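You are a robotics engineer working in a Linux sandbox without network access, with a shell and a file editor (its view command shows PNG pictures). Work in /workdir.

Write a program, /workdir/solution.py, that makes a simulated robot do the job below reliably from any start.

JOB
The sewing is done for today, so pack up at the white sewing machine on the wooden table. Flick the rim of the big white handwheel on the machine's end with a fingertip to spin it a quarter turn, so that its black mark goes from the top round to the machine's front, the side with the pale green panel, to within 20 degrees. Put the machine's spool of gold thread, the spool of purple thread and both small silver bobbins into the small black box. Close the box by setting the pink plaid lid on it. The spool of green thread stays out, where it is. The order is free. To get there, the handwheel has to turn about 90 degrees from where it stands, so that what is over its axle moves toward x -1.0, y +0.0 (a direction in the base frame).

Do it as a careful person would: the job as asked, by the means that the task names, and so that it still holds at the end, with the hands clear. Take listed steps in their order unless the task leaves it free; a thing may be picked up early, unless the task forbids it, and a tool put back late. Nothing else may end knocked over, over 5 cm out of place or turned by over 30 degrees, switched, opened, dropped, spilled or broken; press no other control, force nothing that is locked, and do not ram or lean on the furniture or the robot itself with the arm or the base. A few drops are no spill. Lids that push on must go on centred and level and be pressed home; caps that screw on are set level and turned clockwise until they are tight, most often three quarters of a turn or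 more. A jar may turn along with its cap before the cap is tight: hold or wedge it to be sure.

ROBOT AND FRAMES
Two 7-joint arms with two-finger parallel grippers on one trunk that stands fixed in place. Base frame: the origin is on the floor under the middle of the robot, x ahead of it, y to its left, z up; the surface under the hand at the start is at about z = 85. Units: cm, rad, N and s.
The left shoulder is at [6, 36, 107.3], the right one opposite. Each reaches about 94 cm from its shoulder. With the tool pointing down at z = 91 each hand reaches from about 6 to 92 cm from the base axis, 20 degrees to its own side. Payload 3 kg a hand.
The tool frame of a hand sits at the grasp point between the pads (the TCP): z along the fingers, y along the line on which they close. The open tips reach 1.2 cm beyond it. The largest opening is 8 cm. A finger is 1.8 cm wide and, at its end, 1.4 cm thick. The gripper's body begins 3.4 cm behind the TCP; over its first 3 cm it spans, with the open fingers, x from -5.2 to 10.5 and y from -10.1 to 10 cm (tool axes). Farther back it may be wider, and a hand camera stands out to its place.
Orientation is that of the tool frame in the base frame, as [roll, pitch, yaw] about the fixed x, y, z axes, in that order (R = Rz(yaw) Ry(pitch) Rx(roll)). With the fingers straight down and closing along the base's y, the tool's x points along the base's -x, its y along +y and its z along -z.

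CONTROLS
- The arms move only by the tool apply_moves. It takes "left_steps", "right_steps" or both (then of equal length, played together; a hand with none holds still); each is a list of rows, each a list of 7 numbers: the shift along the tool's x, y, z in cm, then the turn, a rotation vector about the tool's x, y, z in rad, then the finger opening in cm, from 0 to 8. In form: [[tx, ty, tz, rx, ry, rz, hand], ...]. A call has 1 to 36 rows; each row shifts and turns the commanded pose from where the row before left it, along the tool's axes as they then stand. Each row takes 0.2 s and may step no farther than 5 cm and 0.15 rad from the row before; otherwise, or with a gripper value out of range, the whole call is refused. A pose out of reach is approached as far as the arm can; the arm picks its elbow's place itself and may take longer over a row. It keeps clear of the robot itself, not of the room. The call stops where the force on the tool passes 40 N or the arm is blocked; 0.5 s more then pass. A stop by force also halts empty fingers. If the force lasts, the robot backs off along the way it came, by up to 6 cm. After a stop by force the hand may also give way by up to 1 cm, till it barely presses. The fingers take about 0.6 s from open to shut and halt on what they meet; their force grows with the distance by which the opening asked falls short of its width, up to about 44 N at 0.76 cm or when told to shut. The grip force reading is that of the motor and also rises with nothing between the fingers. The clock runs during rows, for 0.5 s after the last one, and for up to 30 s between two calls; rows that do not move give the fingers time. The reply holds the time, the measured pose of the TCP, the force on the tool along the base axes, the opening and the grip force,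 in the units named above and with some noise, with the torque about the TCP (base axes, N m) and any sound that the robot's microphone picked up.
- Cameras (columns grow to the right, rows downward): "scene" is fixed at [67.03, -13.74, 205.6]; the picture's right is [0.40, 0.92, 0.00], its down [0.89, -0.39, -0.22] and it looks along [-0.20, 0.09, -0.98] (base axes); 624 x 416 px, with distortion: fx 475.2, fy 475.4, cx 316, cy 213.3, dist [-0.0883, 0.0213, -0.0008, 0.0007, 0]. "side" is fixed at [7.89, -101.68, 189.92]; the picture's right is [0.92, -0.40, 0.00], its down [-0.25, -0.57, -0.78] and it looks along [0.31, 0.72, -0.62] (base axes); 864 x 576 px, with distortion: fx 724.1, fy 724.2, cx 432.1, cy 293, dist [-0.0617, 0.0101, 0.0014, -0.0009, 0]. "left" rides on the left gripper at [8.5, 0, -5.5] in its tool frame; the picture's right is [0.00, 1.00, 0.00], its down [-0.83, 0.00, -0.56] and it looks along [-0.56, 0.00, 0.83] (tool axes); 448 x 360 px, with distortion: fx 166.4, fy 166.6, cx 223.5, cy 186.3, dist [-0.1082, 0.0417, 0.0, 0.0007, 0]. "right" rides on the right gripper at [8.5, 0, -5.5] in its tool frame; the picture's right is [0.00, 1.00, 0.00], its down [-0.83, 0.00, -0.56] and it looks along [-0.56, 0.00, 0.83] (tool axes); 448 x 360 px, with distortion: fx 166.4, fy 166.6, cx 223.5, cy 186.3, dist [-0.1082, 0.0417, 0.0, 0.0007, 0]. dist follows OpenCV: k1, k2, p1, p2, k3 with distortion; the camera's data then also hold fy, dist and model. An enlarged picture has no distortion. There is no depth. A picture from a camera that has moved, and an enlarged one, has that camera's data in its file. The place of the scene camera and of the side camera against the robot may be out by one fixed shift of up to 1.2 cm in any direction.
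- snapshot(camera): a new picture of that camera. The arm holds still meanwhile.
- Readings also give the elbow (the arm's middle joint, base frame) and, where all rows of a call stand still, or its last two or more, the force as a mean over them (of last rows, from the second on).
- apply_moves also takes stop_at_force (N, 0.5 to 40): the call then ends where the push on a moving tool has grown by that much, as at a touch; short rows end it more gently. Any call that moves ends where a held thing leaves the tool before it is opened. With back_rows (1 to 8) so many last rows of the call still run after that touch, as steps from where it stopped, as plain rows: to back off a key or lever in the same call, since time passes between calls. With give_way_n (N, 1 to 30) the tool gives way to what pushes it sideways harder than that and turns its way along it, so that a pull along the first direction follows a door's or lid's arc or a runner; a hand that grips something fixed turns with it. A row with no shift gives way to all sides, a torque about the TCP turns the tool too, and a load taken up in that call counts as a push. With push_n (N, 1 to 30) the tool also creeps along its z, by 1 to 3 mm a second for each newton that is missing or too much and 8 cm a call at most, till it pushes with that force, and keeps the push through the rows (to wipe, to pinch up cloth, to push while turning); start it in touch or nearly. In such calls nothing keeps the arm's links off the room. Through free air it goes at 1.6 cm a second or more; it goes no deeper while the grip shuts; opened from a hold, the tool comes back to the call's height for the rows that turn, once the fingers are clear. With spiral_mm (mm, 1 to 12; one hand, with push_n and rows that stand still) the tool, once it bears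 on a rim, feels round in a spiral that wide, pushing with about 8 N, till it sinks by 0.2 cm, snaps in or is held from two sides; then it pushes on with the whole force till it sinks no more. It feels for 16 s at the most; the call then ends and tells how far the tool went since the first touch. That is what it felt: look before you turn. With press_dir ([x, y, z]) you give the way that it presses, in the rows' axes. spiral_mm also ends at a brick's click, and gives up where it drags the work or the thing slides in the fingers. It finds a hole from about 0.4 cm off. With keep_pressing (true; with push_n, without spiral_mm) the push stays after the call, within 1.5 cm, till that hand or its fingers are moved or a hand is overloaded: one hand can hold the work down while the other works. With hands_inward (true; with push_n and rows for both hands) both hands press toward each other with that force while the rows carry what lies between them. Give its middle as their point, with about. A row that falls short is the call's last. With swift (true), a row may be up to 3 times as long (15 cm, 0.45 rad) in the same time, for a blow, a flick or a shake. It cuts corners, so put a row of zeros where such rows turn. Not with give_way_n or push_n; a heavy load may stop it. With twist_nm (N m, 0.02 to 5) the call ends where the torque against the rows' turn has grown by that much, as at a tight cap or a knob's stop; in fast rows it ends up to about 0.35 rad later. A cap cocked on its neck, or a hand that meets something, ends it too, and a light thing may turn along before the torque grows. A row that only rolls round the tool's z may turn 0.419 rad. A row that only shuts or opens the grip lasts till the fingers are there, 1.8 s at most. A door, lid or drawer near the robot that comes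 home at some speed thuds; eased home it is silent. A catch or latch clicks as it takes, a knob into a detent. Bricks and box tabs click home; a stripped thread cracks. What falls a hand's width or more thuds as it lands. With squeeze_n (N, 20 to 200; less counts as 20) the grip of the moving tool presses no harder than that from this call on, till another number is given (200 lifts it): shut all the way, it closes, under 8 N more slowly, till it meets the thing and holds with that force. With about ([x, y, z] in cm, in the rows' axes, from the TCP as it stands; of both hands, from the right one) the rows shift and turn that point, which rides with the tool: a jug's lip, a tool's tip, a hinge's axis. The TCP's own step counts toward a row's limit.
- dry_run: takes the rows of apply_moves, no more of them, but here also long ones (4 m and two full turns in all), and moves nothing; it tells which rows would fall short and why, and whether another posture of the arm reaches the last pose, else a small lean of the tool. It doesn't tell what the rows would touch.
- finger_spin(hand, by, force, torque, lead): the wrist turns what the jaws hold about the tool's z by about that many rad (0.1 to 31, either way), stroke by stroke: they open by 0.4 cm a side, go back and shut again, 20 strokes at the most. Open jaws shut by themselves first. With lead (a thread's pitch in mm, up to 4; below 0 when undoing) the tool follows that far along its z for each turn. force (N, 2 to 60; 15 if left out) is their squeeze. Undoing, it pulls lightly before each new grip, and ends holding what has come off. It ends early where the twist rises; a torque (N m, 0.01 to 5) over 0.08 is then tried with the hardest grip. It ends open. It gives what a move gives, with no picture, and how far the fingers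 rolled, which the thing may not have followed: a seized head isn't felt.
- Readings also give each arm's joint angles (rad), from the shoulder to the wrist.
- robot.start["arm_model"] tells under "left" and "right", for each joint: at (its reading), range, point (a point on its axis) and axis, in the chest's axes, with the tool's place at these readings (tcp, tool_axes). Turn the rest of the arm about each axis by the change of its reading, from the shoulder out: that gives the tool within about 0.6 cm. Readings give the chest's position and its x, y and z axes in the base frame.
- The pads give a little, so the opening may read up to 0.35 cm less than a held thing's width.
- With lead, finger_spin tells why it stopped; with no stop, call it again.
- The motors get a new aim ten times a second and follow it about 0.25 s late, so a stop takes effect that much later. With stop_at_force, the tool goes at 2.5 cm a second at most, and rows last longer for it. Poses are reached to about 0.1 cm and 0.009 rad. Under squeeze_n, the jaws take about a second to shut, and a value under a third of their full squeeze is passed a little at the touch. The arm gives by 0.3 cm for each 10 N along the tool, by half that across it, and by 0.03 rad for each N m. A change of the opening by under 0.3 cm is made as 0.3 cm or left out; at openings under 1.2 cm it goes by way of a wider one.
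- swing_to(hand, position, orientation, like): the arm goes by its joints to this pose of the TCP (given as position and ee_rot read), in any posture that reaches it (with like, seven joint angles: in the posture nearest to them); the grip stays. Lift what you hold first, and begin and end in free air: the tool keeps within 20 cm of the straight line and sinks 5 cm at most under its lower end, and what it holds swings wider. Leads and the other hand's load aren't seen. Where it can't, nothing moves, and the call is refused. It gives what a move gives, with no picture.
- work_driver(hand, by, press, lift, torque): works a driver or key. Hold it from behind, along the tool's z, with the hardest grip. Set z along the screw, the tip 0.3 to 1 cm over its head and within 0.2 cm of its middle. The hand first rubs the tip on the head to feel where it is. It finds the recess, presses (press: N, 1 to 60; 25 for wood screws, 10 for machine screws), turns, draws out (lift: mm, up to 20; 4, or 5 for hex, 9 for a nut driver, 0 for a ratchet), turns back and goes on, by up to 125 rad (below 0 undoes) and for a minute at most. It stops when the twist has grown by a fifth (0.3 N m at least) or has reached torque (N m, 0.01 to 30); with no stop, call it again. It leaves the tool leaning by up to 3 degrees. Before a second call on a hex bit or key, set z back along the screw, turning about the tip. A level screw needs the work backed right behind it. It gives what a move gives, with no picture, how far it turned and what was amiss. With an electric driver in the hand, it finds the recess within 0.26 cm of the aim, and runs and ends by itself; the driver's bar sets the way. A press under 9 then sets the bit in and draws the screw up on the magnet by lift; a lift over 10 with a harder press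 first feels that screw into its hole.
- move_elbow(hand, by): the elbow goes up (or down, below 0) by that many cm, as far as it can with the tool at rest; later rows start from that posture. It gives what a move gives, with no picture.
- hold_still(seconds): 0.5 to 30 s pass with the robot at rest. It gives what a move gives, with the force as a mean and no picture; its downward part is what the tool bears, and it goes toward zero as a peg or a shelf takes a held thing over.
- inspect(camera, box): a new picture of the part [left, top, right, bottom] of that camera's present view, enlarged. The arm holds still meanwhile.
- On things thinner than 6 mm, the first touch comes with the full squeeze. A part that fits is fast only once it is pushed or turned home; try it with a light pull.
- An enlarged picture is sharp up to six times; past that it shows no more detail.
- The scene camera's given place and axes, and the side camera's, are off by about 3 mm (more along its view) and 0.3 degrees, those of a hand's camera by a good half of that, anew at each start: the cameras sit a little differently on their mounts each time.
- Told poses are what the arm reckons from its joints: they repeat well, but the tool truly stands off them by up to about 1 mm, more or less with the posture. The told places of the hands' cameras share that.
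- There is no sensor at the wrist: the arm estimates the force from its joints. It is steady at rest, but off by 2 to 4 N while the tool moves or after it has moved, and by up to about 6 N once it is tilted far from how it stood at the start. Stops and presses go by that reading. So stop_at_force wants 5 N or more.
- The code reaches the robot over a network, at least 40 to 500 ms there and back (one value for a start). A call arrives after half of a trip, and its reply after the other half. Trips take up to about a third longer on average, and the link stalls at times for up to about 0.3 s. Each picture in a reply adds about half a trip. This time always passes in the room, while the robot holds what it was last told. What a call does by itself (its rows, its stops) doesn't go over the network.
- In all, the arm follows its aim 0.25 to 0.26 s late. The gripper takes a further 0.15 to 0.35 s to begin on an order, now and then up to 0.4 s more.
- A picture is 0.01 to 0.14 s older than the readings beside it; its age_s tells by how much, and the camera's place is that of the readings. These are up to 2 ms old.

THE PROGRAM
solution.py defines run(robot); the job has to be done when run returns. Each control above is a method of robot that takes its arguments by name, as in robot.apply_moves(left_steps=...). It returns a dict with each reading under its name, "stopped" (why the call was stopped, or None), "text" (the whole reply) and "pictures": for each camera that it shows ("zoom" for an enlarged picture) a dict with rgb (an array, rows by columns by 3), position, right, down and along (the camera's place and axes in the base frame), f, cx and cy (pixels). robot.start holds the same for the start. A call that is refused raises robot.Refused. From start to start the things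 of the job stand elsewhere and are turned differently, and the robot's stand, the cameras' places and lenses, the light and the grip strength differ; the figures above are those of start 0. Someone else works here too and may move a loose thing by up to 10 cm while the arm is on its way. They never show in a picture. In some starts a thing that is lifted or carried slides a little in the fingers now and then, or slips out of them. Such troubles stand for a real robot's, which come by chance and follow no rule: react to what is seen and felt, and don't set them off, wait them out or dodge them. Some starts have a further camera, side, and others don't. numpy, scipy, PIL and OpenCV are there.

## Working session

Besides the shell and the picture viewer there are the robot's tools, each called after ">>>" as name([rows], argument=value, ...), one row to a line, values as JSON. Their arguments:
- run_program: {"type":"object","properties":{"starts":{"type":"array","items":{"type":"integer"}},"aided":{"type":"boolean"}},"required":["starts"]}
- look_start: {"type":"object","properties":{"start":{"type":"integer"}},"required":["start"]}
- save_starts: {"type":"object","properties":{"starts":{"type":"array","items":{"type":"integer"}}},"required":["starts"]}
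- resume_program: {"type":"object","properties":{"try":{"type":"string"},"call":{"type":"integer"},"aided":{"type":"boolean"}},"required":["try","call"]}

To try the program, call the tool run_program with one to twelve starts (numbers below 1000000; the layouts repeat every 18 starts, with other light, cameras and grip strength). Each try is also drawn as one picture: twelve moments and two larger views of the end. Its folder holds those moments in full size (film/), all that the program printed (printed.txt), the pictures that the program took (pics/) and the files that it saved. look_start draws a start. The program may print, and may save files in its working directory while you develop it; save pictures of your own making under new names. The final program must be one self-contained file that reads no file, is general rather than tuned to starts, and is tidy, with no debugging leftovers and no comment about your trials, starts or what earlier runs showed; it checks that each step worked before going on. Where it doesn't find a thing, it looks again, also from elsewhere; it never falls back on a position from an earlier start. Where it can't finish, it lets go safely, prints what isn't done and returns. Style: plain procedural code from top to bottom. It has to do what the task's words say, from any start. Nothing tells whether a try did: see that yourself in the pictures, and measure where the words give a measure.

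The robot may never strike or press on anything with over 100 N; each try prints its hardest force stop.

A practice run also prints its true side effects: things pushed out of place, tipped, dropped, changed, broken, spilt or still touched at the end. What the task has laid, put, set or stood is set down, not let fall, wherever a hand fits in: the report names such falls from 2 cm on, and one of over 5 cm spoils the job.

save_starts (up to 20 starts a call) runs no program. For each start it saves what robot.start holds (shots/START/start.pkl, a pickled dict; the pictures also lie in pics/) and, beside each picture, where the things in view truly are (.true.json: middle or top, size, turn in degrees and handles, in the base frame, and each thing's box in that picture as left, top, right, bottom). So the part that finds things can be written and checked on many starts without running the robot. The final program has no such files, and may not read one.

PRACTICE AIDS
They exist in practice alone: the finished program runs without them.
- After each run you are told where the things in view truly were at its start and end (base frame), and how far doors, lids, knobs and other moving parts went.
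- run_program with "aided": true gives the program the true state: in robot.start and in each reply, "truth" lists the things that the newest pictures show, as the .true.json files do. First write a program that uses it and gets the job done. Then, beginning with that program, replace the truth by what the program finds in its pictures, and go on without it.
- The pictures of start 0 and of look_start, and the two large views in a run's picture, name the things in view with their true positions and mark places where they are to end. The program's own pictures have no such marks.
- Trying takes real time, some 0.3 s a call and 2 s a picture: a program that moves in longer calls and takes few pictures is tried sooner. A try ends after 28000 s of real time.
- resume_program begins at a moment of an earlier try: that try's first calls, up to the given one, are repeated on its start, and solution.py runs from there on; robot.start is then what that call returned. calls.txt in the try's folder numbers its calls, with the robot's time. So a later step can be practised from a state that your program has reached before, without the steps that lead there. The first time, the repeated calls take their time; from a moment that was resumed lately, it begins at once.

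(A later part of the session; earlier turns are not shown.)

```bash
    return [dict(kind=NAMES[t['name']],at=np.array([*t['centre'][:2],t['foot_top_z'][0]]),yaw=np.radians(t['yaw']),tilt=t['tilt'],centre=np.array(t['centre'])) for t in job['reply'].get('truth') or [] if t['name'] in NAMES and kind in (None,NAMES[t['name']])]
def log_picture(hand,point):
    r=job['reply']; pose=measured(hand); p=dict(r['pictures']['zoom'])
    LOG.append(dict(tag=sys._getframe(2).f_code.co_name,hand=hand,pic=p,pose=pose,width=grip_width(hand),truth=r.get('truth'),point=point,time=r['time'],correction=tool_axes(pose)@job['lens'][hand]['correction']))
def log_search():
    T=[t for l in LOG[-8:] for t in (l['truth'] or []) if t['name'] in NAMES]
    def err(th): return min([np.linalg.norm(th['at'][:2]-t['centre'][:2]) for t in T]+[99])
    print('   SEARCH t',job['reply']['time'],'#%d'%len(LOG),' '.join('%s(%.0f,%.0f|%.2f%s)'%(t['kind'],*t['at'][:2],t['score'],' ERR %.1f'%err(t) if T and err(t)>0.7 and t['kind']!='green' and t['at'][2]<100 else '') for t in job['things']))
def log_seen(thing,seen):
    T=truths(seen['kind']); e=min([np.linalg.norm(t['at']-seen['at']) for t in T]+[99]) if T else 0
    if np.linalg.norm(thing['at']-seen['at'])>1 or e>0.35 or thing['kind']!=seen['kind']: print('   seen',seen['kind'],thing['at'].round(1),'->',seen['at'].round(1),'score %.2f err %.2f'%(seen['score'],e),'t',job['reply']['time'],'#%d'%(len(LOG)-1))
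def log_held(hand,kind,place,frame,score):
    c=place+frame[:,2]*size_of(kind)[2]/2; T=truths(kind); e=min([np.linalg.norm(t['centre']-c) for t in T]+[99]) if T else 0; p=measured(hand); rel=(place-p[:3])@tool_axes(p)-UP*HANG[shape_of(kind)]
    if e>0.35 or score<0.45 or np.linalg.norm(rel)>0.4: print('   held',kind,'rel',rel.round(2),'tilt %.2f score %.2f err %.2f'%(np.arccos(frame[2,2]),score,e),'t',job['reply']['time'],'#%d'%(len(LOG)-1))
def log_wall(box,score):
    T=truths('box'); e=np.linalg.norm(T[0]['at']-box['at']) if T else 0
    if score<0.36 or e>0.5: print('   wall score %.2f box err %.2f'%(score,e),'t',job['reply']['time'],'#%d'%(len(LOG)-1))
def log_wheel(place,score,mark):
    T=[t for t in job['reply'].get('truth') or [] if t['name']=='handwheel']
    print('   wheel %.0f (%d) score %.2f'%(np.degrees(np.angle(mark.sum())),len(mark),score),'moved',(place-job['wheel']).round(1),*(('err',(place-T[0]['centre']).round(2),T[0]['now']) if T else ()))
def trace(tag,hand,kind):
    p=measured(hand); c=truths(kind); stop=(job['reply']['stopped'] or '')[:60]
    if not c:
        if stop or tag in('blocked','take failed','set aside'): print('  ',tag,hand[0],kind,'w',grip_width(hand),'at',p[:3].round(1),'t',job['reply']['time'],stop)
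        return
    t=min(c,key=lambda t:np.linalg.norm(t['centre']-p[:3])); rel=tool_axes(p).T@(t['centre']-p[:3]); last=job.get('rel'); job['rel']=rel
    quiet=(tag in('lifted','down','over','level','seat') and last is not None and np.linalg.norm(rel-last)<0.3) or (tag.endswith('0.00') and np.hypot(*rel[:2])<0.3)
    if stop or not quiet: print('  ',tag,hand[0],kind,'rel',rel.round(1),'tilt',t['tilt'],'w',grip_width(hand),'at',p[:3].round(1),'t',job['reply']['time'],stop)
real_run=run
def run(robot):
    try: real_run(robot)
    finally: print('t',job['reply']['time'],[(c['kind'][0],*c['at'][:2].round(1).tolist()) for c in job['contents']]); pickle.dump(dict(log=LOG,lens=job['lens'],wheel=job.get('wheel'),start={k:v for k,v in robot.start.items() if k!='pictures'}),open('log.pkl','wb'))
E
cat > build.sh <<'E'
#!/bin/bash
cd /workdir
if [ "$1" = final ]; then cat src/[1-8]_*.py | grep -v '#DEV' > solution.py; else cat src/[1-9]_*.py > solution.py; fi
python -c "import ast;ast.parse(open('solution.py').read())" && python -m pyflakes solution.py 2>/dev/null; wc -l solution.py
E
chmod +x build.sh; ./build.sh; python - <<'E'
import solution as S, pickle, numpy as np, glob
from solution import *
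# offline check of the gold finder's first stage on old 'machine' pictures
for f in sorted(glob.glob('runs/01[49]*/log.pkl')):
    d=pickle.load(open(f,'rb')); l=d['log'][1]; picture=prepared(l['pic'],np.zeros(3)); level=114.5
    places = grid(np.arange(55, 105, 0.4), np.arange(-25, 50, 0.4), [level]).reshape(125, -1, 3)
    hue, saturation, _ = hsv_at(picture, places + 2 * UP)
    blobs, count = ndimage.label((np.abs(hue - 38) < 14) & (saturation > 0.55) & in_view(picture, places + 2 * UP))
    W=d['wheel']+SPOOL_PIN
    print(f[5:16],sorted([(int((blobs==k).sum()),(places[blobs==k].mean(0)-W)[:2].round(1).tolist()) for k in range(1,count+1)])[::-1][:4],[(s['kind'],(s['at']-W).round(1).tolist(),round(float(s['score']),2)) for s in sightings(picture,'spool',W,3)])
E
```

```text
1221 solution.py
014_start10 [(67, [-1.2, -0.1])] [('gold', [-0.5, -0.1, 0.0], 0.38)]
014_start17 [(66, [-1.0, -0.2]), (1, [-6.9, -17.4]), (1, [-8.5, -19.8]), (1, [-8.9, -21.0])] [('gold', [-0.2, -0.3, 0.0], 0.3)]
014_start2/ [(74, [-1.7, 0.1])] []
014_start6/ [(81, [0.5, -0.1])] [('gold', [1.0, -0.0, 0.0], 0.37)]
019_start21 [(58, [-1.3, 0.0]), (1, [-8.1, -15.2])] [('gold', [-0.7, -0.1, 0.0], 0.28)]
019_start22 [(57, [-0.7, 0.2]), (1, [-6.9, -17.4])] [('gold', [0.2, 0.1, 0.0], 0.32)]
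019_start23 [(55, [-0.8, -0.2])] [('gold', [-0.3, -0.2, 0.0], 0.37)]
019_start24 [(70, [-0.9, -0.4])] [('gold', [-0.4, -0.4, 0.0], 0.31)]
019_start26 [(50, [-1.2, -0.1])] [('gold', [-0.5, -0.2, 0.0], 0.3)]
019_start31 [(92, [-0.8, -0.1]), (3, [-14.9, -21.4]), (1, [-13.3, -17.8]), (1, [-13.7, -18.6])] [('gold', [-0.3, -0.1, 0.0], 0.28)]
```

```bash
cd /workdir && ls && cat build.sh && wc -l src/* && cat src/1_motion.py
```

```text
build.sh
dev
dump.py
logsheet.py
mont.py
pics
runs
sheet.py
shots
solution.py
src
start0
v
#!/bin/bash
cd /workdir
if [ "$1" = final ]; then cat src/[1-8]_*.py | grep -v '#DEV' > solution.py; else cat src/[1-9]_*.py > solution.py; fi
python -c "import ast;ast.parse(open('solution.py').read())" && python -m pyflakes solution.py 2>/dev/null; wc -l solution.py
  337 src/1_motion.py
  129 src/2_pictures.py
  100 src/3_recognise.py
  171 src/4_looking.py
  446 src/5_job.py
   38 src/9_dev.py
 1221 total
"""Pack up at the sewing machine: flick the handwheel, box the spools and bobbins, put the lid on.

Lengths are in cm and angles in rad. A pose of a hand is [x, y, z, yaw, lean_x, lean_y]: the fingers
point down, turned by yaw (0: the camera is on the robot's side), and the fingertips then lean
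along the lean vector. Everything is found with the two hand cameras.
"""
import cv2
import numpy as np
from scipy import ndimage, optimize
from scipy.spatial.transform import Rotation

HANDS = ("left", "right")
UP = np.array([0.0, 0.0, 1.0])
TABLE = 85.0
TIP = 1.2                       # the fingertips' reach beyond the TCP
HOVER = 99.0                    # TCP height for looking and for travel over the table

SIZE = {"box": np.array([8.8, 6.0, 5.2]), "lid": np.array([9.6, 6.8, 2.4]),
        "spool": np.array([2.6, 2.6, 4.2]), "bobbin": np.array([2.0, 2.0, 1.2])}
THREADS = ("gold", "purple", "green")
RIM = TABLE + SIZE["box"][2]
BOX_FLOOR = TABLE + 0.4
BOX_INSIDE = np.array([4.1, 2.7])
SEATED_LID = RIM + 0.6 - SIZE["lid"][2]
HANG = {"bobbin": 1.4, "spool": 4.1, "lid": 2.3}        # from the TCP down to the foot of a held thing
LEANS = [0, 0.2, -0.2, 0.3, -0.35, 0.42, -0.55, -0.7]
SURVEY_PLACES = [(38, 18, 138), (46, 26, 134), (34, 12, 126)]

# The machine's front faces -x. Its parts are given from the middle of the handwheel.
WHEEL_RADIUS, WHEEL_HALF_WIDTH, WHEEL_HEIGHT = 3.5, 0.9, 24.0
SPOOL_PIN = np.array([2.5, 8.1, 5.5])
MACHINE_PARTS = [([-9.7, 1.0, -24], [7.6, 40.2, 5.5]), ([-12.0, 7.3, -4.5], [-9.7, 12.3, 1.0]),
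                 ([-11.3, 26.0, -11], [-9.7, 38.0, 3.0]), ([1.8, 12.5, 5.5], [3.2, 31.0, 9.4]),
                 ([-3.4, 4.7, 5.5], [-2.6, 5.5, 6.6]), ([-3.5, -0.9, -3.5], [3.5, 1.0, 3.5])]

# A finger's half width and thickness at distances from its tip.
FINGER_FROM_TIP = [0.0, 1.0, 1.8, 2.5, 3.3, 4.6]
FINGER_THICKNESS = [1.36, 1.36, 1.42, 1.85, 2.43, 2.43]
FINGER_HALF_WIDTH = [0.92, 0.92, 0.92, 0.95, 1.03, 1.03]

STEPS = {"wheel": "the handwheel's quarter turn", "bobbin": "both bobbins into the box", "gold": "the gold spool into the box",
         "purple": "the purple spool into the box", "lid": "the lid onto the box"}

job = {}


# ---------------------------------------------------------------- geometry

def turn(vector):
    return Rotation.from_rotvec(np.array(vector, float)).as_matrix()


def wrap(angle, period=2 * np.pi):
    return (angle + period / 2) % period - period / 2


def heading(angle):
    return np.array([np.cos(angle), np.sin(angle)])


def make_pose(position, yaw=0.0, lean=(0.0, 0.0)):
    return np.array([*position, yaw, *lean], float)


def shifted(pose, shift):
    return pose + np.r_[shift, 0, 0, 0]


def at_height(pose, z):
    return shifted(pose, UP * (z - pose[2]))


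def lean_axes(lean):
    return turn([lean[1], -lean[0], 0])


def tool_axes(pose):
    return lean_axes(pose[4:]) @ turn(UP * pose[3]) @ np.diag([-1.0, 1.0, -1.0])


def pose_of(position, axes, near):
    """The pose with these tool axes, its yaw counted on from one near it."""
    along = axes[:, 2]
    lean = heading(np.arctan2(along[1], along[0])) * np.arctan2(np.hypot(*along[:2]), -along[2])
    level = lean_axes(lean).T @ axes
    return make_pose(position, near + wrap(np.arctan2(-level[1, 0], -level[0, 0]) - near), lean)


def shape_of(kind):
    return "spool" if kind in THREADS else kind


def size_of(kind):
    return SIZE[shape_of(kind)]


def grid(*values):
    return np.stack(np.meshgrid(*values, indexing="ij"), -1).reshape(-1, len(values))


# ---------------------------------------------------------------- moving the hands

def measured(hand):
    axes = Rotation.from_euler("xyz", job["reply"][hand + "_ee_rot"]).as_matrix()
    return pose_of(job["reply"][hand + "_position"], axes, job["aim"][hand][3])


def steps_between(start, goal, step, step_angle=0.13):
    angle = abs(goal[3] - start[3]) + np.linalg.norm(goal[4:] - start[4:])
    count = max(1, int(np.ceil(max(np.linalg.norm(goal[:3] - start[:3]) / step, angle / step_angle))))
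    return list(np.linspace(start, goal, count + 1)[1:])


def move(hand, *goals, step=4.0, **options):
    """Take the hand in straight lines through the poses. True if it got there without a stop."""
    poses = [job["aim"][hand]]
    for goal in goals:
        poses += steps_between(poses[-1], goal, step)
    rows = []
    for before, after in zip(poses, poses[1:]):
        axes = tool_axes(before)
        twist = Rotation.from_matrix(axes.T @ tool_axes(after)).as_rotvec()
        rows.append([*(axes.T @ (after - before)[:3]).tolist(), *twist.tolist(), job["opening"][hand]])
    for first in range(0, len(rows), 36):
        job["reply"] = job["robot"].apply_moves(**{hand + "_steps": rows[first:first + 36]}, **options)
        job["aim"][hand], job["settled"] = poses[min(first + 36, len(rows))], False
        miss = measured(hand) - job["aim"][hand]
        if job["reply"]["stopped"] or np.linalg.norm(miss[:3]) > 0.6 or np.linalg.norm(miss[3:]) > 0.05:
            job["aim"][hand] = measured(hand)
            if "stop_at_force" not in options: print("   MOVE FAILED", hand, job["reply"]["time"], miss.round(2), goals[-1].round(1), (job["reply"]["stopped"] or "")[:80])  #DEV
            return False
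        job["aim"][hand] = job["aim"][hand] + 0.3 * miss
    return True


def feel_toward(hand, goal, force=7.0):
    """Move slowly and stop at a touch. True if nothing was touched."""
    return move(hand, goal, step=0.5, stop_at_force=force)


def rise(hand, z=HOVER):
    return move(hand, at_height(job["aim"][hand], max(z, job["aim"][hand][2])))


def set_fingers(hand, opening, squeeze=20):
    """Drive the fingers to an opening and return the width that they reach."""
    job["opening"][hand] = float(opening)
    rows = [[0, 0, 0, 0, 0, 0, float(opening)]]
    job["reply"] = job["robot"].apply_moves(**{hand + "_steps": rows}, squeeze_n=squeeze)
    return grip_width(hand)


def grip_width(hand):
    return job["reply"][hand + "_grip_width"]


# ---------------------------------------------------------------- reach and clearance

def arm_frames(hand, joints):
    """The TCP, the tool's axes, and a point on and the direction of each joint's axis."""
    model = job["arm_model"][hand]
    rotation, shift, points, axes = np.eye(3), job["chest"].copy(), [], []
    for point, axis, angle in zip(model["point"], model["axis"], np.subtract(joints, model["at"])):
        points.append(rotation @ point + shift)
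        axes.append(rotation @ axis)
        joint = turn(axes[-1] * angle)
        rotation, shift = joint @ rotation, joint @ (shift - points[-1]) + points[-1]
    return (rotation @ model["tcp"] + shift, rotation @ np.transpose(model["tool_axes"]),
            np.array(points), np.array(axes))


def solve_arm(hand, pose, joints):
    """Joint angles near the given ones that reach the pose, or None."""
    low, high = np.transpose(job["arm_model"][hand]["range"])
    low, high = low + [0.1, 0.1, 0.1, 0.65, 0.1, 0.1, 0.1], high - 0.1
    joints, goal_axes = np.array(joints, float), tool_axes(pose)
    for _ in range(40):
        tcp, axes, points, directions = arm_frames(hand, joints)
        error = np.r_[(pose[:3] - tcp) / 30, Rotation.from_matrix(goal_axes @ axes.T).as_rotvec()]
        if np.linalg.norm(error) < 0.004:
            return joints if low[6] + 0.05 < joints[6] < high[6] - 0.05 else None
        jacobian = np.vstack([np.cross(directions, tcp - points).T / 30, directions.T])
        weighted = np.array([1, 1, 1, 1, 1, 1, 6.0])[:, None] * jacobian.T
        change = weighted @ np.linalg.solve(jacobian @ weighted + 0.002 * np.eye(6), error)
        joints = np.clip(joints + change * min(1, 0.4 / np.abs(change).max()), low, high)
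    return None


def finger_points(opening):
    """Points on the two fingers, in the tool frame."""
    return np.array([[x * half, side * (opening / 2 + out * thick), TIP - depth]
                     for depth, thick, half in zip(FINGER_FROM_TIP, FINGER_THICKNESS, FINGER_HALF_WIDTH)
                     for x in (-1, 0, 1) for side in (-1, 1) for out in (0, 1)])


def body_points():
    """Points on the gripper's body, its two cameras and the wrist, in the tool frame."""
    return np.vstack([grid(np.linspace(-2.6, 2.6, 4), np.linspace(-10.2, 10.2, 15), [-3.4]),
                      grid([-3.3, 3.3], np.linspace(-10.3, 10.3, 11), [-6, -9.5]),
                      grid([-5.2, -4], np.linspace(-4.6, 4.6, 7), [-3.4, -6, -9]),
                      grid([7, 8.8, 10.5], [-2.2, 0, 2.2], [-4.0]), grid([11.4], [-2.2, 0, 2.2], [-6.2, -8.5]),
                      grid([-3.9, 0, 3.9], [-3.9, 0, 3.9], [-12, -16, -20])])


def distance_to_block(points, middle, yaw, half):
    outside = np.abs((points - middle) @ turn(UP * yaw)) - half
    return np.linalg.norm(np.maximum(outside, 0), axis=1) + np.minimum(outside.max(axis=1), 0)


def distance_to_machine(points):
    return np.min([distance_to_block(points, job["wheel"] + np.add(low, high) / 2, 0, np.subtract(high, low) / 2)
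                   for low, high in MACHINE_PARTS], axis=0)


def distance_to_things(points, skip=None):
    distance = np.full(len(points), 99.0)
    for thing in job["things"]:
        if thing is not skip:
            half = size_of(thing["kind"]) / 2
            distance = np.minimum(distance, distance_to_block(points, thing["at"] + UP * half[2], thing["yaw"], half))
    return distance


def hand_clearance(pose, opening, skip=None):
    body = pose[:3] + body_points() @ tool_axes(pose).T
    points = np.vstack([body, pose[:3] + finger_points(opening) @ tool_axes(pose).T])
    return min(distance_to_machine(points).min(), distance_to_things(points, skip).min(), body[:, 2].min() - TABLE)


def arm_clearance(hand, poses):
    """The least distance of wrist and forearm from the machine at these poses; -99 if one is out of reach."""
    joints, yaw, least = np.array(job["reply"][hand + "_joint angles"]), job["aim"][hand][3], 99.0
    for pose in poses:
        joints[6] += pose[3] - yaw
        joints, yaw = solve_arm(hand, pose, joints), pose[3]
        if joints is None:
            return -99.0
        _, axes, points, _ = arm_frames(hand, joints)
        forearm, wrist = np.linspace(points[3], points[4], 6), points[6] - np.outer([6, 12, 17], axes[:, 2])
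        least = min(least, distance_to_machine(forearm).min() - 6.5, distance_to_machine(wrist).min() - 4.7)
    return least


def path_clearance(hand, goals, opening):
    poses = [job["aim"][hand]]
    for goal in goals:
        poses += steps_between(poses[-1], goal, 5.0, 0.3)
    return min(arm_clearance(hand, poses[1:]), *[hand_clearance(pose, opening) for pose in poses[1:]])


def plan_travel(hand, goal):
    """The poses of a clear way to the goal, or None."""
    start, opening = job["aim"][hand], job["opening"][hand]
    needed = min(2.0, hand_clearance(start, opening) - 0.2, hand_clearance(goal, opening) - 0.2)
    best, best_clearance = None, min(0.5, needed)
    for height in (min(max(start[2], goal[2]), 108), 122, 129):
        lifted, above = at_height(start, max(start[2], height)), at_height(goal, max(goal[2], height))
        middle = [min(job["wheel"][0] - 29, 48), np.clip((start[1] + goal[1]) / 2, -20, 15), height]
        for way in ([], [np.r_[above[:3], start[3:]]], [np.r_[lifted[:3], goal[3:]]],
                    [np.r_[middle, start[3:]], np.r_[middle, goal[3:]]]):
            poses = [start, lifted] + way + [above, goal]
            poses = [after for before, after in zip(poses, poses[1:]) if np.abs(after - before).max() > 0.02]
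            clearance = path_clearance(hand, poses or [goal], opening)
            if clearance >= needed:
                return poses or [goal]
            if clearance > best_clearance:
                best, best_clearance = poses, clearance
    return best


def park_pose(hand):
    return make_pose([38, 36 if hand == "left" else -40, 142])


def park(hand):
    """Take the hand up to its own side. If the arm sticks on the way, it swings there in its first posture."""
    goal = park_pose(hand)
    way = plan_travel(hand, goal)
    if way is not None:
        move(hand, *way)
    if np.linalg.norm(job["aim"][hand][:3] - goal[:3]) > 4:
        print("   SWING", hand, job["aim"][hand].round(1), way is None)  #DEV
        rise(hand, 106)
        try:
            job["reply"] = job["robot"].swing_to(hand=hand, position=goal[:3].tolist(), orientation=[np.pi, 0, np.pi],
                                                 like=job["first posture"][hand])
        except job["robot"].Refused:
            return
        job["aim"][hand] = goal
        job["aim"][hand] = measured(hand)


def travel(hand, goal):
    """Go to a pose by a clear way, with the other hand out of the way. True if it got there."""
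    other = HANDS[hand == "left"]
    if np.linalg.norm(job["aim"][other][:3] - park_pose(other)[:3]) > 4:
        park(other)
    way = plan_travel(hand, goal)
    if way is not None and move(hand, *way):
        return True
    print("   TRAVEL FAILED", hand, goal.round(1), way is None)  #DEV
    park(hand)
    way = plan_travel(hand, goal)
    return way is not None and move(hand, *way)


def yaws_for(hand, yaw, period):
    """The yaws equal to this one by the period that lie in the wrist's range, nearest first."""
    low, high = (-4.4, 1.8) if hand == "left" else (-1.8, 4.4)
    yaws = [yaw + count * period for count in range(-40, 41) if low < yaw + count * period < high]
    return sorted(yaws, key=lambda option: abs(option - job["aim"][hand][3]))


def choose_way(hand, options, opening, skip=None, wanted=1.2):
    """Of several runs of poses, the first with the wanted clearance, or else the clearest that is safe."""
    best, best_clearance = None, 0.15
    for poses in options:
        clearance = min(hand_clearance(pose, opening, skip) for pose in poses)
        if clearance > best_clearance:
            clearance = min(clearance, arm_clearance(hand, poses))
        if clearance >= wanted:
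            return poses
        if clearance > best_clearance:
            best, best_clearance = poses, clearance + 0.1
    return best


def strain(hand, place):
    """Over 1 where a place is too near the hand's shoulder, too far from it or too far on the other side."""
    shoulder = job["chest"] + job["arm_model"][hand]["point"][0]
    crossing = max(-place[1] * np.sign(shoulder[1]), 0)
    return max(abs(np.linalg.norm((place - shoulder)[:2]) - 54) / 20, (crossing / 19) ** 2)


def hands_for(*places):
    """The hands, with the one first that reaches these places most easily."""
    return sorted(HANDS, key=lambda hand: max(strain(hand, place) for place in places))
```

```bash
cd /workdir && cat src/2_pictures.py src/3_recognise.py
```

```text
# ---------------------------------------------------------------- pictures

def lens_of(hand):
    """The hand's camera, with its place and axes in the tool frame."""
    picture, pose = job["reply"]["pictures"][hand], measured(hand)
    axes = tool_axes(pose)
    return {"f": picture["f"], "centre": np.array([picture["cx"], picture["cy"]]), "dist": picture["dist"],
            "size": np.array(picture["rgb"].shape[1::-1]), "mount": (picture["position"] - pose[:3]) @ axes,
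            "axes": np.array([picture["right"], picture["down"], picture["along"]]) @ axes, "correction": np.zeros(3)}


def look(hand, point, half):
    """An enlarged picture from the hand's camera of what lies within about half of the point."""
    if not job["settled"]:
        job["reply"], job["settled"] = job["robot"].hold_still(seconds=0.5), True
    lens, pose = job["lens"][hand], measured(hand)
    x, y, depth = lens["axes"] @ (tool_axes(pose).T @ (point - pose[:3]) - lens["mount"])
    depth = max(depth, 3.0)
    spread = min((x * x + y * y) / depth ** 2, 2.0)
    middle = lens["centre"] + lens["f"] * np.array([x, y]) / depth * np.polyval([*lens["dist"][1::-1], 1], spread)
    reach = lens["size"] * np.clip(lens["f"] * half / depth / lens["size"][1], 1 / 12, 0.495)
    middle = np.clip(middle, reach, lens["size"] - reach)
    box = [int(edge) for edge in (*(middle - reach), *(middle + reach))]
    job["reply"] = job["robot"].inspect(camera=hand, box=box)
    log_picture(hand, point)  #DEV
    return prepared(job["reply"]["pictures"]["zoom"], tool_axes(pose) @ lens["correction"])


def prepared(picture, correction):
    rgb = np.float32(picture["rgb"]) / 255
    return {"rgb": rgb, "lab": cv2.cvtColor(rgb, cv2.COLOR_RGB2Lab) * np.float32([1, 1.5, 1.5]), "edges": {},
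            "position": picture["position"] + correction, "f": picture["f"], "centre": [picture["cx"], picture["cy"]],
            "axes": np.array([picture["right"], picture["down"], picture["along"]])}


def project(picture, points):
    seen = (points - picture["position"]) @ picture["axes"].T
    return picture["centre"] + picture["f"] * seen[..., :2] / np.maximum(seen[..., 2:], 0.1)


def in_view(picture, points, border=4):
    pixels = project(picture, points)
    return ((pixels > border) & (pixels < np.subtract(picture["rgb"].shape[1::-1], border))).all(axis=-1)


def sample(image, pixels, mode="constant"):
    flat = pixels.reshape(-1, 2)
    return ndimage.map_coordinates(image, flat.T[::-1], order=1, mode=mode).reshape(pixels.shape[:-1])


def colours_at(picture, points):
    pixels = project(picture, points)
    return np.stack([sample(picture["rgb"][..., channel], pixels, "nearest") for channel in range(3)], -1)


def edge_map(picture, blur):
    """The colour edge at each pixel as a complex number: its strength from 0 to 1 and twice its direction."""
    blur = max(1.0, round(blur * 2) / 2)
    if blur not in picture["edges"]:
        image = cv2.GaussianBlur(picture["lab"], (0, 0), blur)
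        squares = ((2.5 * blur * (np.gradient(image, axis=1) + 1j * np.gradient(image, axis=0))) ** 2).sum(axis=2)
        contrast = np.sqrt(np.abs(squares)) + 1e-3
        picture["edges"][blur] = squares / contrast / (contrast + 12)
    return picture["edges"][blur]


# ---------------------------------------------------------------- fitting outlines

def border(half, count):
    """Points round a circle of this radius or a rectangle of these half sides, and the outward normals."""
    if np.isscalar(half):
        normals = np.c_[heading(np.arange(count) * 2 * np.pi / count).T, np.zeros(count)]
        return normals * half, normals
    normals = np.repeat([[1.0, 0, 0], [0, 1, 0], [-1, 0, 0], [0, -1, 0]], count // 4, axis=0)
    along = np.tile(np.linspace(-0.88, 0.88, count // 4), 4)[:, None]
    return (normals + along * np.cross(UP, normals)) * [*half, 0], normals


def prism(half, near, far=None, weight=1.0):
    """The outline of a cylinder or block: at one height on the camera's side and at another, if any, beyond.

    An outline has rows of a point, the direction of the edge, the outward normal,
    and the weights on the near and on the far side with the rise between the two.
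    """
    points, normals = border(half, 64)
    extras = np.tile([weight / 64, weight / 64 * (far is not None), (far or near) - near], (64, 1))
    return np.stack([points + near * UP, np.cross(UP, normals), normals, extras], axis=1)


def line(start, end, weight):
    return np.array([[point, np.subtract(end, start), UP, [weight / 8, weight / 8, 0]]
                     for point in np.linspace(start, end, 8)])


def outline_scores(picture, outline, places, frames, blur):
    """How well the picture's edges follow an outline at each of several places and frames of axes."""
    edges = edge_map(picture, blur * picture["f"] / np.linalg.norm(places - picture["position"], axis=1).mean())
    points, tangents, normals, extras = np.swapaxes(outline, 0, 1)
    beyond = (((picture["position"] - places)[:, None] @ frames - points) * normals).sum(axis=-1) < 0
    points = points + (beyond * extras[:, 2])[..., None] * UP
    pixels, ahead = [project(picture, places[:, None] + local @ np.swapaxes(frames, 1, 2))
                     for local in (points, points + 0.01 * tangents)]
    agreement = -(sample(edges, pixels) * np.exp(-2j * np.angle((ahead - pixels) @ [1, 1j]))).real
    return (agreement * np.where(beyond, extras[:, 1], extras[:, 0])).sum(axis=1)


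def best_pose(picture, outline, places, frames, blur):
    scores = np.array([outline_scores(picture, outline, places, frame[None], blur) for frame in frames])
    which, where = np.unravel_index(scores.argmax(), scores.shape)
    return places[where], frames[which]


def fit_outline(picture, outline, place, frame, free, blurs=(0.08, 0.04)):
    """Shift and turn an outline along the free ones of its six axes till it fits. Gives place, frame and score."""
    units = np.diag([1, 1, 1, 0.2, 0.2, 0.2])[list(free)]
    change = np.zeros(len(free))

    def moved(change):
        return place + frame @ (change @ units)[:3], frame @ turn((change @ units)[3:])

    for blur in blurs:
        simplex = change + blur * np.eye(len(free) + 1, len(free), -1)
        best = optimize.minimize(
            lambda change: -outline_scores(picture, outline, *[part[None] for part in moved(change)], blur)[0],
            change, method="Nelder-Mead", options={"initial_simplex": simplex, "xatol": blur / 8, "fatol": 1})
        change = best.x
    return *moved(change), -best.fun


# ---------------------------------------------------------------- recognising things

OUTLINES = {
    "box": prism((4.37, 2.98), 0, 5.15),
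    "lid": prism((4.75, 3.35), 0, 2.35),
    "spool": np.vstack([prism(1.3, 4.0, 4.2, 0.7), prism(0.33, 4.2, 4.2, 0.2), prism(1.13, 0.25, None, 0.3)]),
    "bobbin": np.vstack([prism(0.975, 1.15, 1.2), prism(0.975, 0, None, 0.3)]),
    "wheel": prism(3.55, -0.7, 0.8),
    "open fingers": np.vstack([line(np.multiply(start, [1, side, 1]), np.multiply(end, [1, side, 1]), 1 / 6)
                               for side in (-1, 1) for start, end in (([0.82, 4.96, -0.33], [0.82, 4.96, 0.92]),
                                                                      ([0.82, 4.25, 1.05], [0.82, 5.3, 1.05]),
                                                                      ([0.6, 4.92, -0.48], [-0.8, 4.92, -0.48]))])}
LEAST_SCORE = {"box": 0.33, "lid": 0.33, "spool": 0.25, "bobbin": 0.25}


def hsv_at(picture, points):
    """Hue in degrees, saturation and value at these points."""
    colours = colours_at(picture, points)
    return np.moveaxis(cv2.cvtColor(colours.reshape(-1, 1, 3), cv2.COLOR_RGB2HSV).reshape(colours.shape), -1, 0)


def ring_at(places, radius, height, count=8):
    return np.asarray(places)[..., None, :] + border(radius, count)[0] + UP * height


def is_pink(picture, points):
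    hue, saturation, value = hsv_at(picture, points)
    return (np.abs(hue - 343) < 17) & (saturation > 0.35) & (value > 0.15)


def has_colours_of(picture, shape, places):
    """Which of these places show the colours that the top of this shape would have there."""
    radius, top = SIZE[shape][1] / 2, SIZE[shape][2]
    inner = ring_at(places, 0.65 * radius, top, 8 if radius < 2 else 24)
    if shape == "lid":
        return is_pink(picture, inner).mean(axis=-1) > 0.25
    _, saturation, value = hsv_at(picture, inner)
    if shape == "box":
        black = value < 0.17 * np.percentile(picture["rgb"][::4, ::4, 0], 85)
        return (black.mean(axis=-1) > 0.2) & (is_pink(picture, inner).mean(axis=-1) < 0.1)
    _, outer_saturation, outer_value = hsv_at(picture, ring_at(places, radius + 0.5, top))
    middle, plain = hsv_at(picture, places + UP * top)[2], np.median(value, axis=-1)
    if shape == "spool":
        return (np.median(saturation, axis=-1) < 0.3) & (plain > 0.2) & (np.ptp(value, axis=-1) < 0.6 * plain)
    apart = (outer_saturation - saturation > 0.03) | (value > 1.5 * outer_value)
    return (apart.mean(axis=-1) > 0.6) & (np.ptp(value, axis=-1) < 0.5 * plain) & (middle > 0.75 * plain)


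def thread_colour(picture, place):
    """The colour of the thread on a standing spool, or "spool" if its top hides the thread."""
    eye = picture["position"] - place
    aside = np.linalg.norm(eye[:2])
    seen_below = 4.0 - 0.2 * (eye[2] - 4.0) / max(aside - 1.3, 0.01)
    if seen_below < 1.5:
        return "spool"
    spots = grid(np.arctan2(eye[1], eye[0]) + np.linspace(-0.7, 0.7, 5), np.linspace(0.3, 0.7, 3) * seen_below)
    colour = np.median(colours_at(picture, place + np.c_[1.15 * heading(spots[:, 0]).T, spots[:, 1]]), axis=0)
    red, green, blue = colour / np.median(colours_at(picture, ring_at(place, 0.8, 4.2)), axis=0)
    if blue > 1.1 * green:
        return "purple"
    if green > 1.05 * red:
        return "green"
    return "gold" if red > 1.4 * blue else "spool"


def clearest(things):
    """The things by their scores, without those that overlap a clearer one."""
    kept = []
    for thing in sorted(things, key=lambda thing: -thing["score"]):
        if all(np.linalg.norm(thing["at"] - other["at"]) > 0.75 * size_of(thing["kind"])[1] for other in kept):
            kept.append(thing)
    return kept


def sightings(picture, shape, around, radius):
    """The things of a shape that stand level with a place and within a radius of it, the clearest first."""
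    size, outline = SIZE[shape], OUTLINES[shape]
    step, yaws, free = (0.2, [0.0], (0, 1)) if size[0] < 4 else (0.4, np.arange(30) * np.pi / 30, (0, 1, 5))
    places = around + grid(*[np.arange(-radius, radius + 0.01, step)] * 2, [0])
    places = places[in_view(picture, places + UP * size[2], 12)]
    places = places[has_colours_of(picture, shape, places)] if len(places) else places
    if not len(places):
        return []
    frames = [turn(UP * yaw) for yaw in yaws]
    scores = np.array([outline_scores(picture, outline[::4], places, frame[None], 0.6 * step) for frame in frames]) * 4
    found = []
    for _ in range(5):
        which, where = np.unravel_index(scores.argmax(), scores.shape)
        if scores[which, where] < 0.7 * LEAST_SCORE[shape]:
            break
        place, frame, _ = fit_outline(picture, outline, places[where], frames[which], free, [step / 2])
        nearby = place + grid(*[np.linspace(-2.5, 2.5, 21) * step] * 2, [0])
        place, frame, score = fit_outline(picture, outline, *best_pose(picture, outline, nearby, [frame], 0.06), free, [0.04])
        scores[:, np.linalg.norm(places - places[where], axis=1) < 0.9] = 0
        if score > LEAST_SCORE[shape] and has_colours_of(picture, shape, place):
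            found.append({"kind": thread_colour(picture, place) if shape == "spool" else shape, "at": place,
                          "yaw": np.arctan2(frame[1, 0], frame[0, 0]), "score": score})
    return clearest(found)
```

```bash
cd /workdir && cat src/4_looking.py src/9_dev.py
```

```text
# ---------------------------------------------------------------- looking for things

def things_of(kind):
    return [thing for thing in job["things"] if thing["kind"] == kind]


def forget(thing):
    job["things"] = [other for other in job["things"] if other is not thing]


def calibrate(hand):
    """Find how far the hand's camera sits from its told place, by looking at the open fingers. True if seen."""
    picture, outline = look(hand, measured(hand)[:3], 6), OUTLINES["open fingers"]
    pose = measured(hand)
    places = pose[:3] + grid(*[np.arange(-0.75, 0.76, 0.15)] * 3)
    place, axes, score = fit_outline(picture, outline, *best_pose(picture, outline, places, [tool_axes(pose)], 0.1), range(3))
    if score > 0.4:
        job["lens"][hand]["correction"] += (pose[:3] - place) @ axes
    print("   calib", hand, job["lens"][hand]["correction"].round(2), round(score, 2))  #DEV
    return score > 0.4


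def gold_on_pin(hand):
    """The spool of gold thread as seen on top of the machine from where the hand is, or None."""
    level = TABLE + WHEEL_HEIGHT + SPOOL_PIN[2]
    picture = look(hand, np.array([78, 12, level]), 34)
    places = grid(np.arange(55, 105, 0.4), np.arange(-25, 50, 0.4), [level]).reshape(125, -1, 3)
    hue, saturation, _ = hsv_at(picture, places + 2 * UP)
    blobs, count = ndimage.label((np.abs(hue - 38) < 14) & (saturation > 0.55) & in_view(picture, places + 2 * UP))
    for label in sorted(range(1, count + 1), key=lambda label: abs(np.log((blobs == label).sum() / 90)))[:4]:
        middle = places[blobs == label].mean(axis=0)
        for spool in sightings(look(hand, middle + 2 * UP, 6), "spool", middle, 3):
            if spool["kind"] == "gold":
                return spool
    return None


def find_gold_on_pin():
    """Look for the gold spool on the machine from one high place after another."""
    for hand, place in (("left", [42, 14, 138]), ("right", [42, -8, 138]), ("left", [48, 28, 140])):
        other = HANDS[hand == "left"]
        move(other, at_height(job["aim"][other], max(job["aim"][other][2], 135)), park_pose(other))
        spool = move(hand, make_pose(place, 0, [0.45, 0])) and gold_on_pin(hand)
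        if spool:
            return spool
    return None


def search(hands=HANDS):
    """Look over the table from high up, from other places each time, and list the things that stand on it."""
    x, y, z = SURVEY_PLACES[job["searches"] % len(SURVEY_PLACES)]
    job["searches"] += 1
    tiles = []
    for hand in hands:
        if travel(hand, make_pose([x, y if hand == "left" else -y, z])):
            for tile in grid([-39, -19], [-42, -14, 8, 32]):
                if len(hands) == 1 or (tile[1] > 0) == (hand == "left"):
                    middle = np.r_[job["wheel"][:2] + tile, TABLE]
                    tiles.append((look(hand, middle, 16), middle))
    job["things"] = [thing for thing in job["things"] if thing["at"][2] > TABLE + 20]
    for shape, most, least_score in (("box", 1, 0.35), ("lid", 1, 0.35), ("spool", 3, 0.42), ("bobbin", 2, 0.35)):
        seen = [dict(thing, score=thing["score"] + 0.2 * (thing["kind"] in THREADS))
                for picture, middle in tiles for thing in sightings(picture, shape, middle, 23)
                if thing["score"] > least_score and stands_free(thing)]
        job["things"] += clearest(seen)[:most]
    log_search()  #DEV


def stands_free(thing, skip=None):
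    """False for what is seen on the machine, in the box or on a thing that is known already."""
    place = thing["at"][None] + 0.6 * UP
    return distance_to_things(place, skip)[0] > 0.5 and (place[0, 2] > TABLE + 20 or distance_to_machine(place)[0] > 0.5)


def look_again(hand, thing):
    """Look closely at a thing, or round about if it has moved, and note where it is. True if it is seen."""
    kind, size = thing["kind"], size_of(thing["kind"])
    for half, radius in ((size[0] / 2 + 2.5, 2), (14, 13)):
        picture = look(hand, thing["at"] + 0.7 * size[2] * UP, half)
        for seen in sightings(picture, shape_of(kind), thing["at"], radius):
            clear = seen["score"] > 0.42 or thing["at"][2] > TABLE + 20
            if clear and kind in (seen["kind"], "spool") and (radius < 5 or stands_free(seen, thing)):
                log_seen(thing, seen)  #DEV
                thing.update(seen, yaw=thing["yaw"] + wrap(seen["yaw"] - thing["yaw"], np.pi))
                if kind == "box" and radius < 5:
                    note_contents(picture, thing)
                return True
    print("   GONE", kind, thing["at"].round(1), job["reply"]["time"])  #DEV
    forget(thing)
    return False


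def note_contents(picture, box):
    """List what stands in the box. Bobbins that a spool now hides are kept from the look before."""
    floor, items = box["at"] + UP * (BOX_FLOOR - TABLE), []
    for shape in ("spool", "bobbin"):
        for item in sightings(picture, shape, floor, 3.8):
            place = (item["at"] - floor) @ turn(UP * box["yaw"])
            if (np.abs(place[:2]) < BOX_INSIDE - 0.6).all() and all(
                    np.linalg.norm(place - other["at"]) > 1.6 for other in items):
                items.append({"kind": shape, "at": place})
    spools = [item for item in items if item["kind"] == "spool"]
    if spools and len(items) - len(spools) < packed("bobbin"):
        side = np.sign(np.cos(box["yaw"] - job["contents yaw"]))
        items = spools + [dict(item, at=item["at"] * side) for item in job["contents"] if item["kind"] == "bobbin"]
    job["contents"], job["contents yaw"] = items, box["yaw"]


def packed(shape):
    """How many bobbins or spools the box held at the last look."""
    return sum(item["kind"] == shape for item in job["contents"])


def in_hand(hand, kind):
    """The foot and the axes of a thing between the fingers, in the tool frame, or None if it is not seen there."""
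    pose, shape = measured(hand), shape_of(kind)
    picture = look(hand, pose[:3] + tool_axes(pose)[:, 2] * (0 if kind == "lid" else 1.5), 7 if kind == "lid" else 3.5)
    pose, outline, free = measured(hand), OUTLINES[shape], (0, 1, 2, 4)
    if kind == "lid":
        length, width = np.array([4.75, 3.35]) * min(grip_width(hand) / SIZE["lid"][1], 1)
        outline = np.vstack([prism((length, width), 0, 2.35), line([-length, -3, 2.35], [-length, 3, 2.35], 0.15)])
        free += (5,)
    level = tool_axes(pose) @ np.diag([-1.0, 1.0, -1.0])
    places = pose[:3] + grid(np.arange(-1.6, 1.61, 0.1), [0], np.arange(-1.6, 0.61, 0.1) - HANG[shape]) @ level.T
    frames = [level @ turn([0, pitch, 0]) for pitch in np.arange(-0.24, 0.25, 0.08)]
    place, frame, score = fit_outline(picture, outline, *best_pose(picture, outline[::2], places, frames, 0.08),
                                      free, (0.08, 0.04, 0.04))
    log_held(hand, kind, place, frame, score)  #DEV
    if score < (0.42 if kind == "lid" else 0.3):
        return None
    return {"at": (place - pose[:3]) @ tool_axes(pose), "axes": tool_axes(pose).T @ frame}


def box_in_place(hand, box):
    """True if the box's wall on the camera's side is still where it was seen."""
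    picture, hand_yaw = look(hand, box["at"] + 3 * UP, 6.5), job["aim"][hand][3]
    yaw = hand_yaw + wrap(box["yaw"] - hand_yaw, np.pi / 2)
    near, side = (4.35, 2.97) if abs(wrap(yaw - box["yaw"], np.pi)) < 0.5 else (2.97, 4.35)
    wall = np.vstack([line([-near, 0.4 - side, 0], [-near, side - 0.4, 0], 0.4)]
                     + [line([-near, end, 0.3], [-near, end, 2.6], 0.3) for end in (-side, side)])
    places = box["at"] + grid(*[np.arange(-0.3, 0.31, 0.1)] * 2, [0])
    log_wall(box, outline_scores(picture, wall, places, turn(UP * yaw)[None], 0.08).max())  #DEV
    return outline_scores(picture, wall, places, turn(UP * yaw)[None], 0.08).max() > 0.28


def lid_is_on(hand, box):
    """True if the lid is seen to sit level and right down on the box."""
    picture, outline = look(hand, box["at"] + 4 * UP, 7.5), OUTLINES["lid"]
    places = box["at"] + grid(*[np.arange(-1.2, 1.21, 0.15)] * 2, SEATED_LID - TABLE + np.arange(0, 2.1, 0.5))
    place, frame, score = fit_outline(picture, outline, *best_pose(picture, outline, places, [turn(UP * box["yaw"])], 0.1),
                                      range(6), (0.15, 0.08, 0.04))
    print("   lid on: z %.2f tilt %.3f score %.2f" % (place[2] - SEATED_LID, np.arccos(frame[2, 2]), score), (place - box["at"])[:2].round(1))  #DEV
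    return score > 0.42 and abs(place[2] - SEATED_LID) < 0.35 and frame[2, 2] > np.cos(0.07)


def see_wheel():
    """Note where the handwheel is. Gives its mark's angle from the top toward the front, or None."""
    picture, outline = look("right", job["wheel"], 6), OUTLINES["wheel"]
    places = job["wheel"] + grid(np.arange(-1.8, 1.81, 0.15), np.arange(-0.9, 0.91, 0.3), np.arange(-0.6, 0.61, 0.15))
    place, _, score = fit_outline(picture, outline, *best_pose(picture, outline, places, [turn([np.pi / 2, 0, 0])], 0.1), range(3))
    angles = np.radians(np.arange(360))
    spokes = np.c_[-np.sin(angles), np.zeros(360), np.cos(angles)] * np.array([2.3, 2.6, 2.9])[:, None, None]
    value = hsv_at(picture, place + spokes - [0, WHEEL_HALF_WIDTH, 0])[2].mean(axis=0)
    mark = np.exp(1j * angles[value < 0.6 * np.median(value)])
    log_wheel(place, score, mark)  #DEV
    if score < 0.25 or not 2 < len(mark) < 20:
        return None
    job["wheel"] = place
    return np.angle(mark.sum())


import pickle, sys
LOG=[]
NAMES={'black pin box':'box','plaid box lid':'lid','bobbin':'bobbin','gold topstitching thread':'gold','thread spool':'purple'}
def truths(kind=None):
    return [dict(kind=NAMES[t['name']],at=np.array([*t['centre'][:2],t['foot_top_z'][0]]),yaw=np.radians(t['yaw']),tilt=t['tilt'],centre=np.array(t['centre'])) for t in job['reply'].get('truth') or [] if t['name'] in NAMES and kind in (None,NAMES[t['name']])]
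def log_picture(hand,point):
    r=job['reply']; pose=measured(hand); p=dict(r['pictures']['zoom'])
    LOG.append(dict(tag=sys._getframe(2).f_code.co_name,hand=hand,pic=p,pose=pose,width=grip_width(hand),truth=r.get('truth'),point=point,time=r['time'],correction=tool_axes(pose)@job['lens'][hand]['correction']))
def log_search():
    T=[t for l in LOG[-8:] for t in (l['truth'] or []) if t['name'] in NAMES]
    def err(th): return min([np.linalg.norm(th['at'][:2]-t['centre'][:2]) for t in T]+[99])
    print('   SEARCH t',job['reply']['time'],'#%d'%len(LOG),' '.join('%s(%.0f,%.0f|%.2f%s)'%(t['kind'],*t['at'][:2],t['score'],' ERR %.1f'%err(t) if T and err(t)>0.7 and t['kind']!='green' and t['at'][2]<100 else '') for t in job['things']))
def log_seen(thing,seen):
    T=truths(seen['kind']); e=min([np.linalg.norm(t['at']-seen['at']) for t in T]+[99]) if T else 0
    if np.linalg.norm(thing['at']-seen['at'])>1 or e>0.35 or thing['kind']!=seen['kind']: print('   seen',seen['kind'],thing['at'].round(1),'->',seen['at'].round(1),'score %.2f err %.2f'%(seen['score'],e),'t',job['reply']['time'],'#%d'%(len(LOG)-1))
def log_held(hand,kind,place,frame,score):
    c=place+frame[:,2]*size_of(kind)[2]/2; T=truths(kind); e=min([np.linalg.norm(t['centre']-c) for t in T]+[99]) if T else 0; p=measured(hand); rel=(place-p[:3])@tool_axes(p)-UP*HANG[shape_of(kind)]
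    if e>0.35 or score<0.45 or np.linalg.norm(rel)>0.4: print('   held',kind,'rel',rel.round(2),'tilt %.2f score %.2f err %.2f'%(np.arccos(frame[2,2]),score,e),'t',job['reply']['time'],'#%d'%(len(LOG)-1))
def log_wall(box,score):
    T=truths('box'); e=np.linalg.norm(T[0]['at']-box['at']) if T else 0
    if score<0.36 or e>0.5: print('   wall score %.2f box err %.2f'%(score,e),'t',job['reply']['time'],'#%d'%(len(LOG)-1))
def log_wheel(place,score,mark):
    T=[t for t in job['reply'].get('truth') or [] if t['name']=='handwheel']
    print('   wheel %.0f (%d) score %.2f'%(np.degrees(np.angle(mark.sum())),len(mark),score),'moved',(place-job['wheel']).round(1),*(('err',(place-T[0]['centre']).round(2),T[0]['now']) if T else ()))
def trace(tag,hand,kind):
    p=measured(hand); c=truths(kind); stop=(job['reply']['stopped'] or '')[:60]
    if not c:
        if stop or tag in('blocked','take failed','set aside'): print('  ',tag,hand[0],kind,'w',grip_width(hand),'at',p[:3].round(1),'t',job['reply']['time'],stop)
        return
    t=min(c,key=lambda t:np.linalg.norm(t['centre']-p[:3])); rel=tool_axes(p).T@(t['centre']-p[:3]); last=job.get('rel'); job['rel']=rel
    quiet=(tag in('lifted','down','over','level','seat') and last is not None and np.linalg.norm(rel-last)<0.3) or (tag.endswith('0.00') and np.hypot(*rel[:2])<0.3)
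    if stop or not quiet: print('  ',tag,hand[0],kind,'rel',rel.round(1),'tilt',t['tilt'],'w',grip_width(hand),'at',p[:3].round(1),'t',job['reply']['time'],stop)
real_run=run
def run(robot):
    try: real_run(robot)
    finally: print('t',job['reply']['time'],[(c['kind'][0],*c['at'][:2].round(1).tolist()) for c in job['contents']]); pickle.dump(dict(log=LOG,lens=job['lens'],wheel=job.get('wheel'),start={k:v for k,v in robot.start.items() if k!='pictures'}),open('log.pkl','wb'))
```

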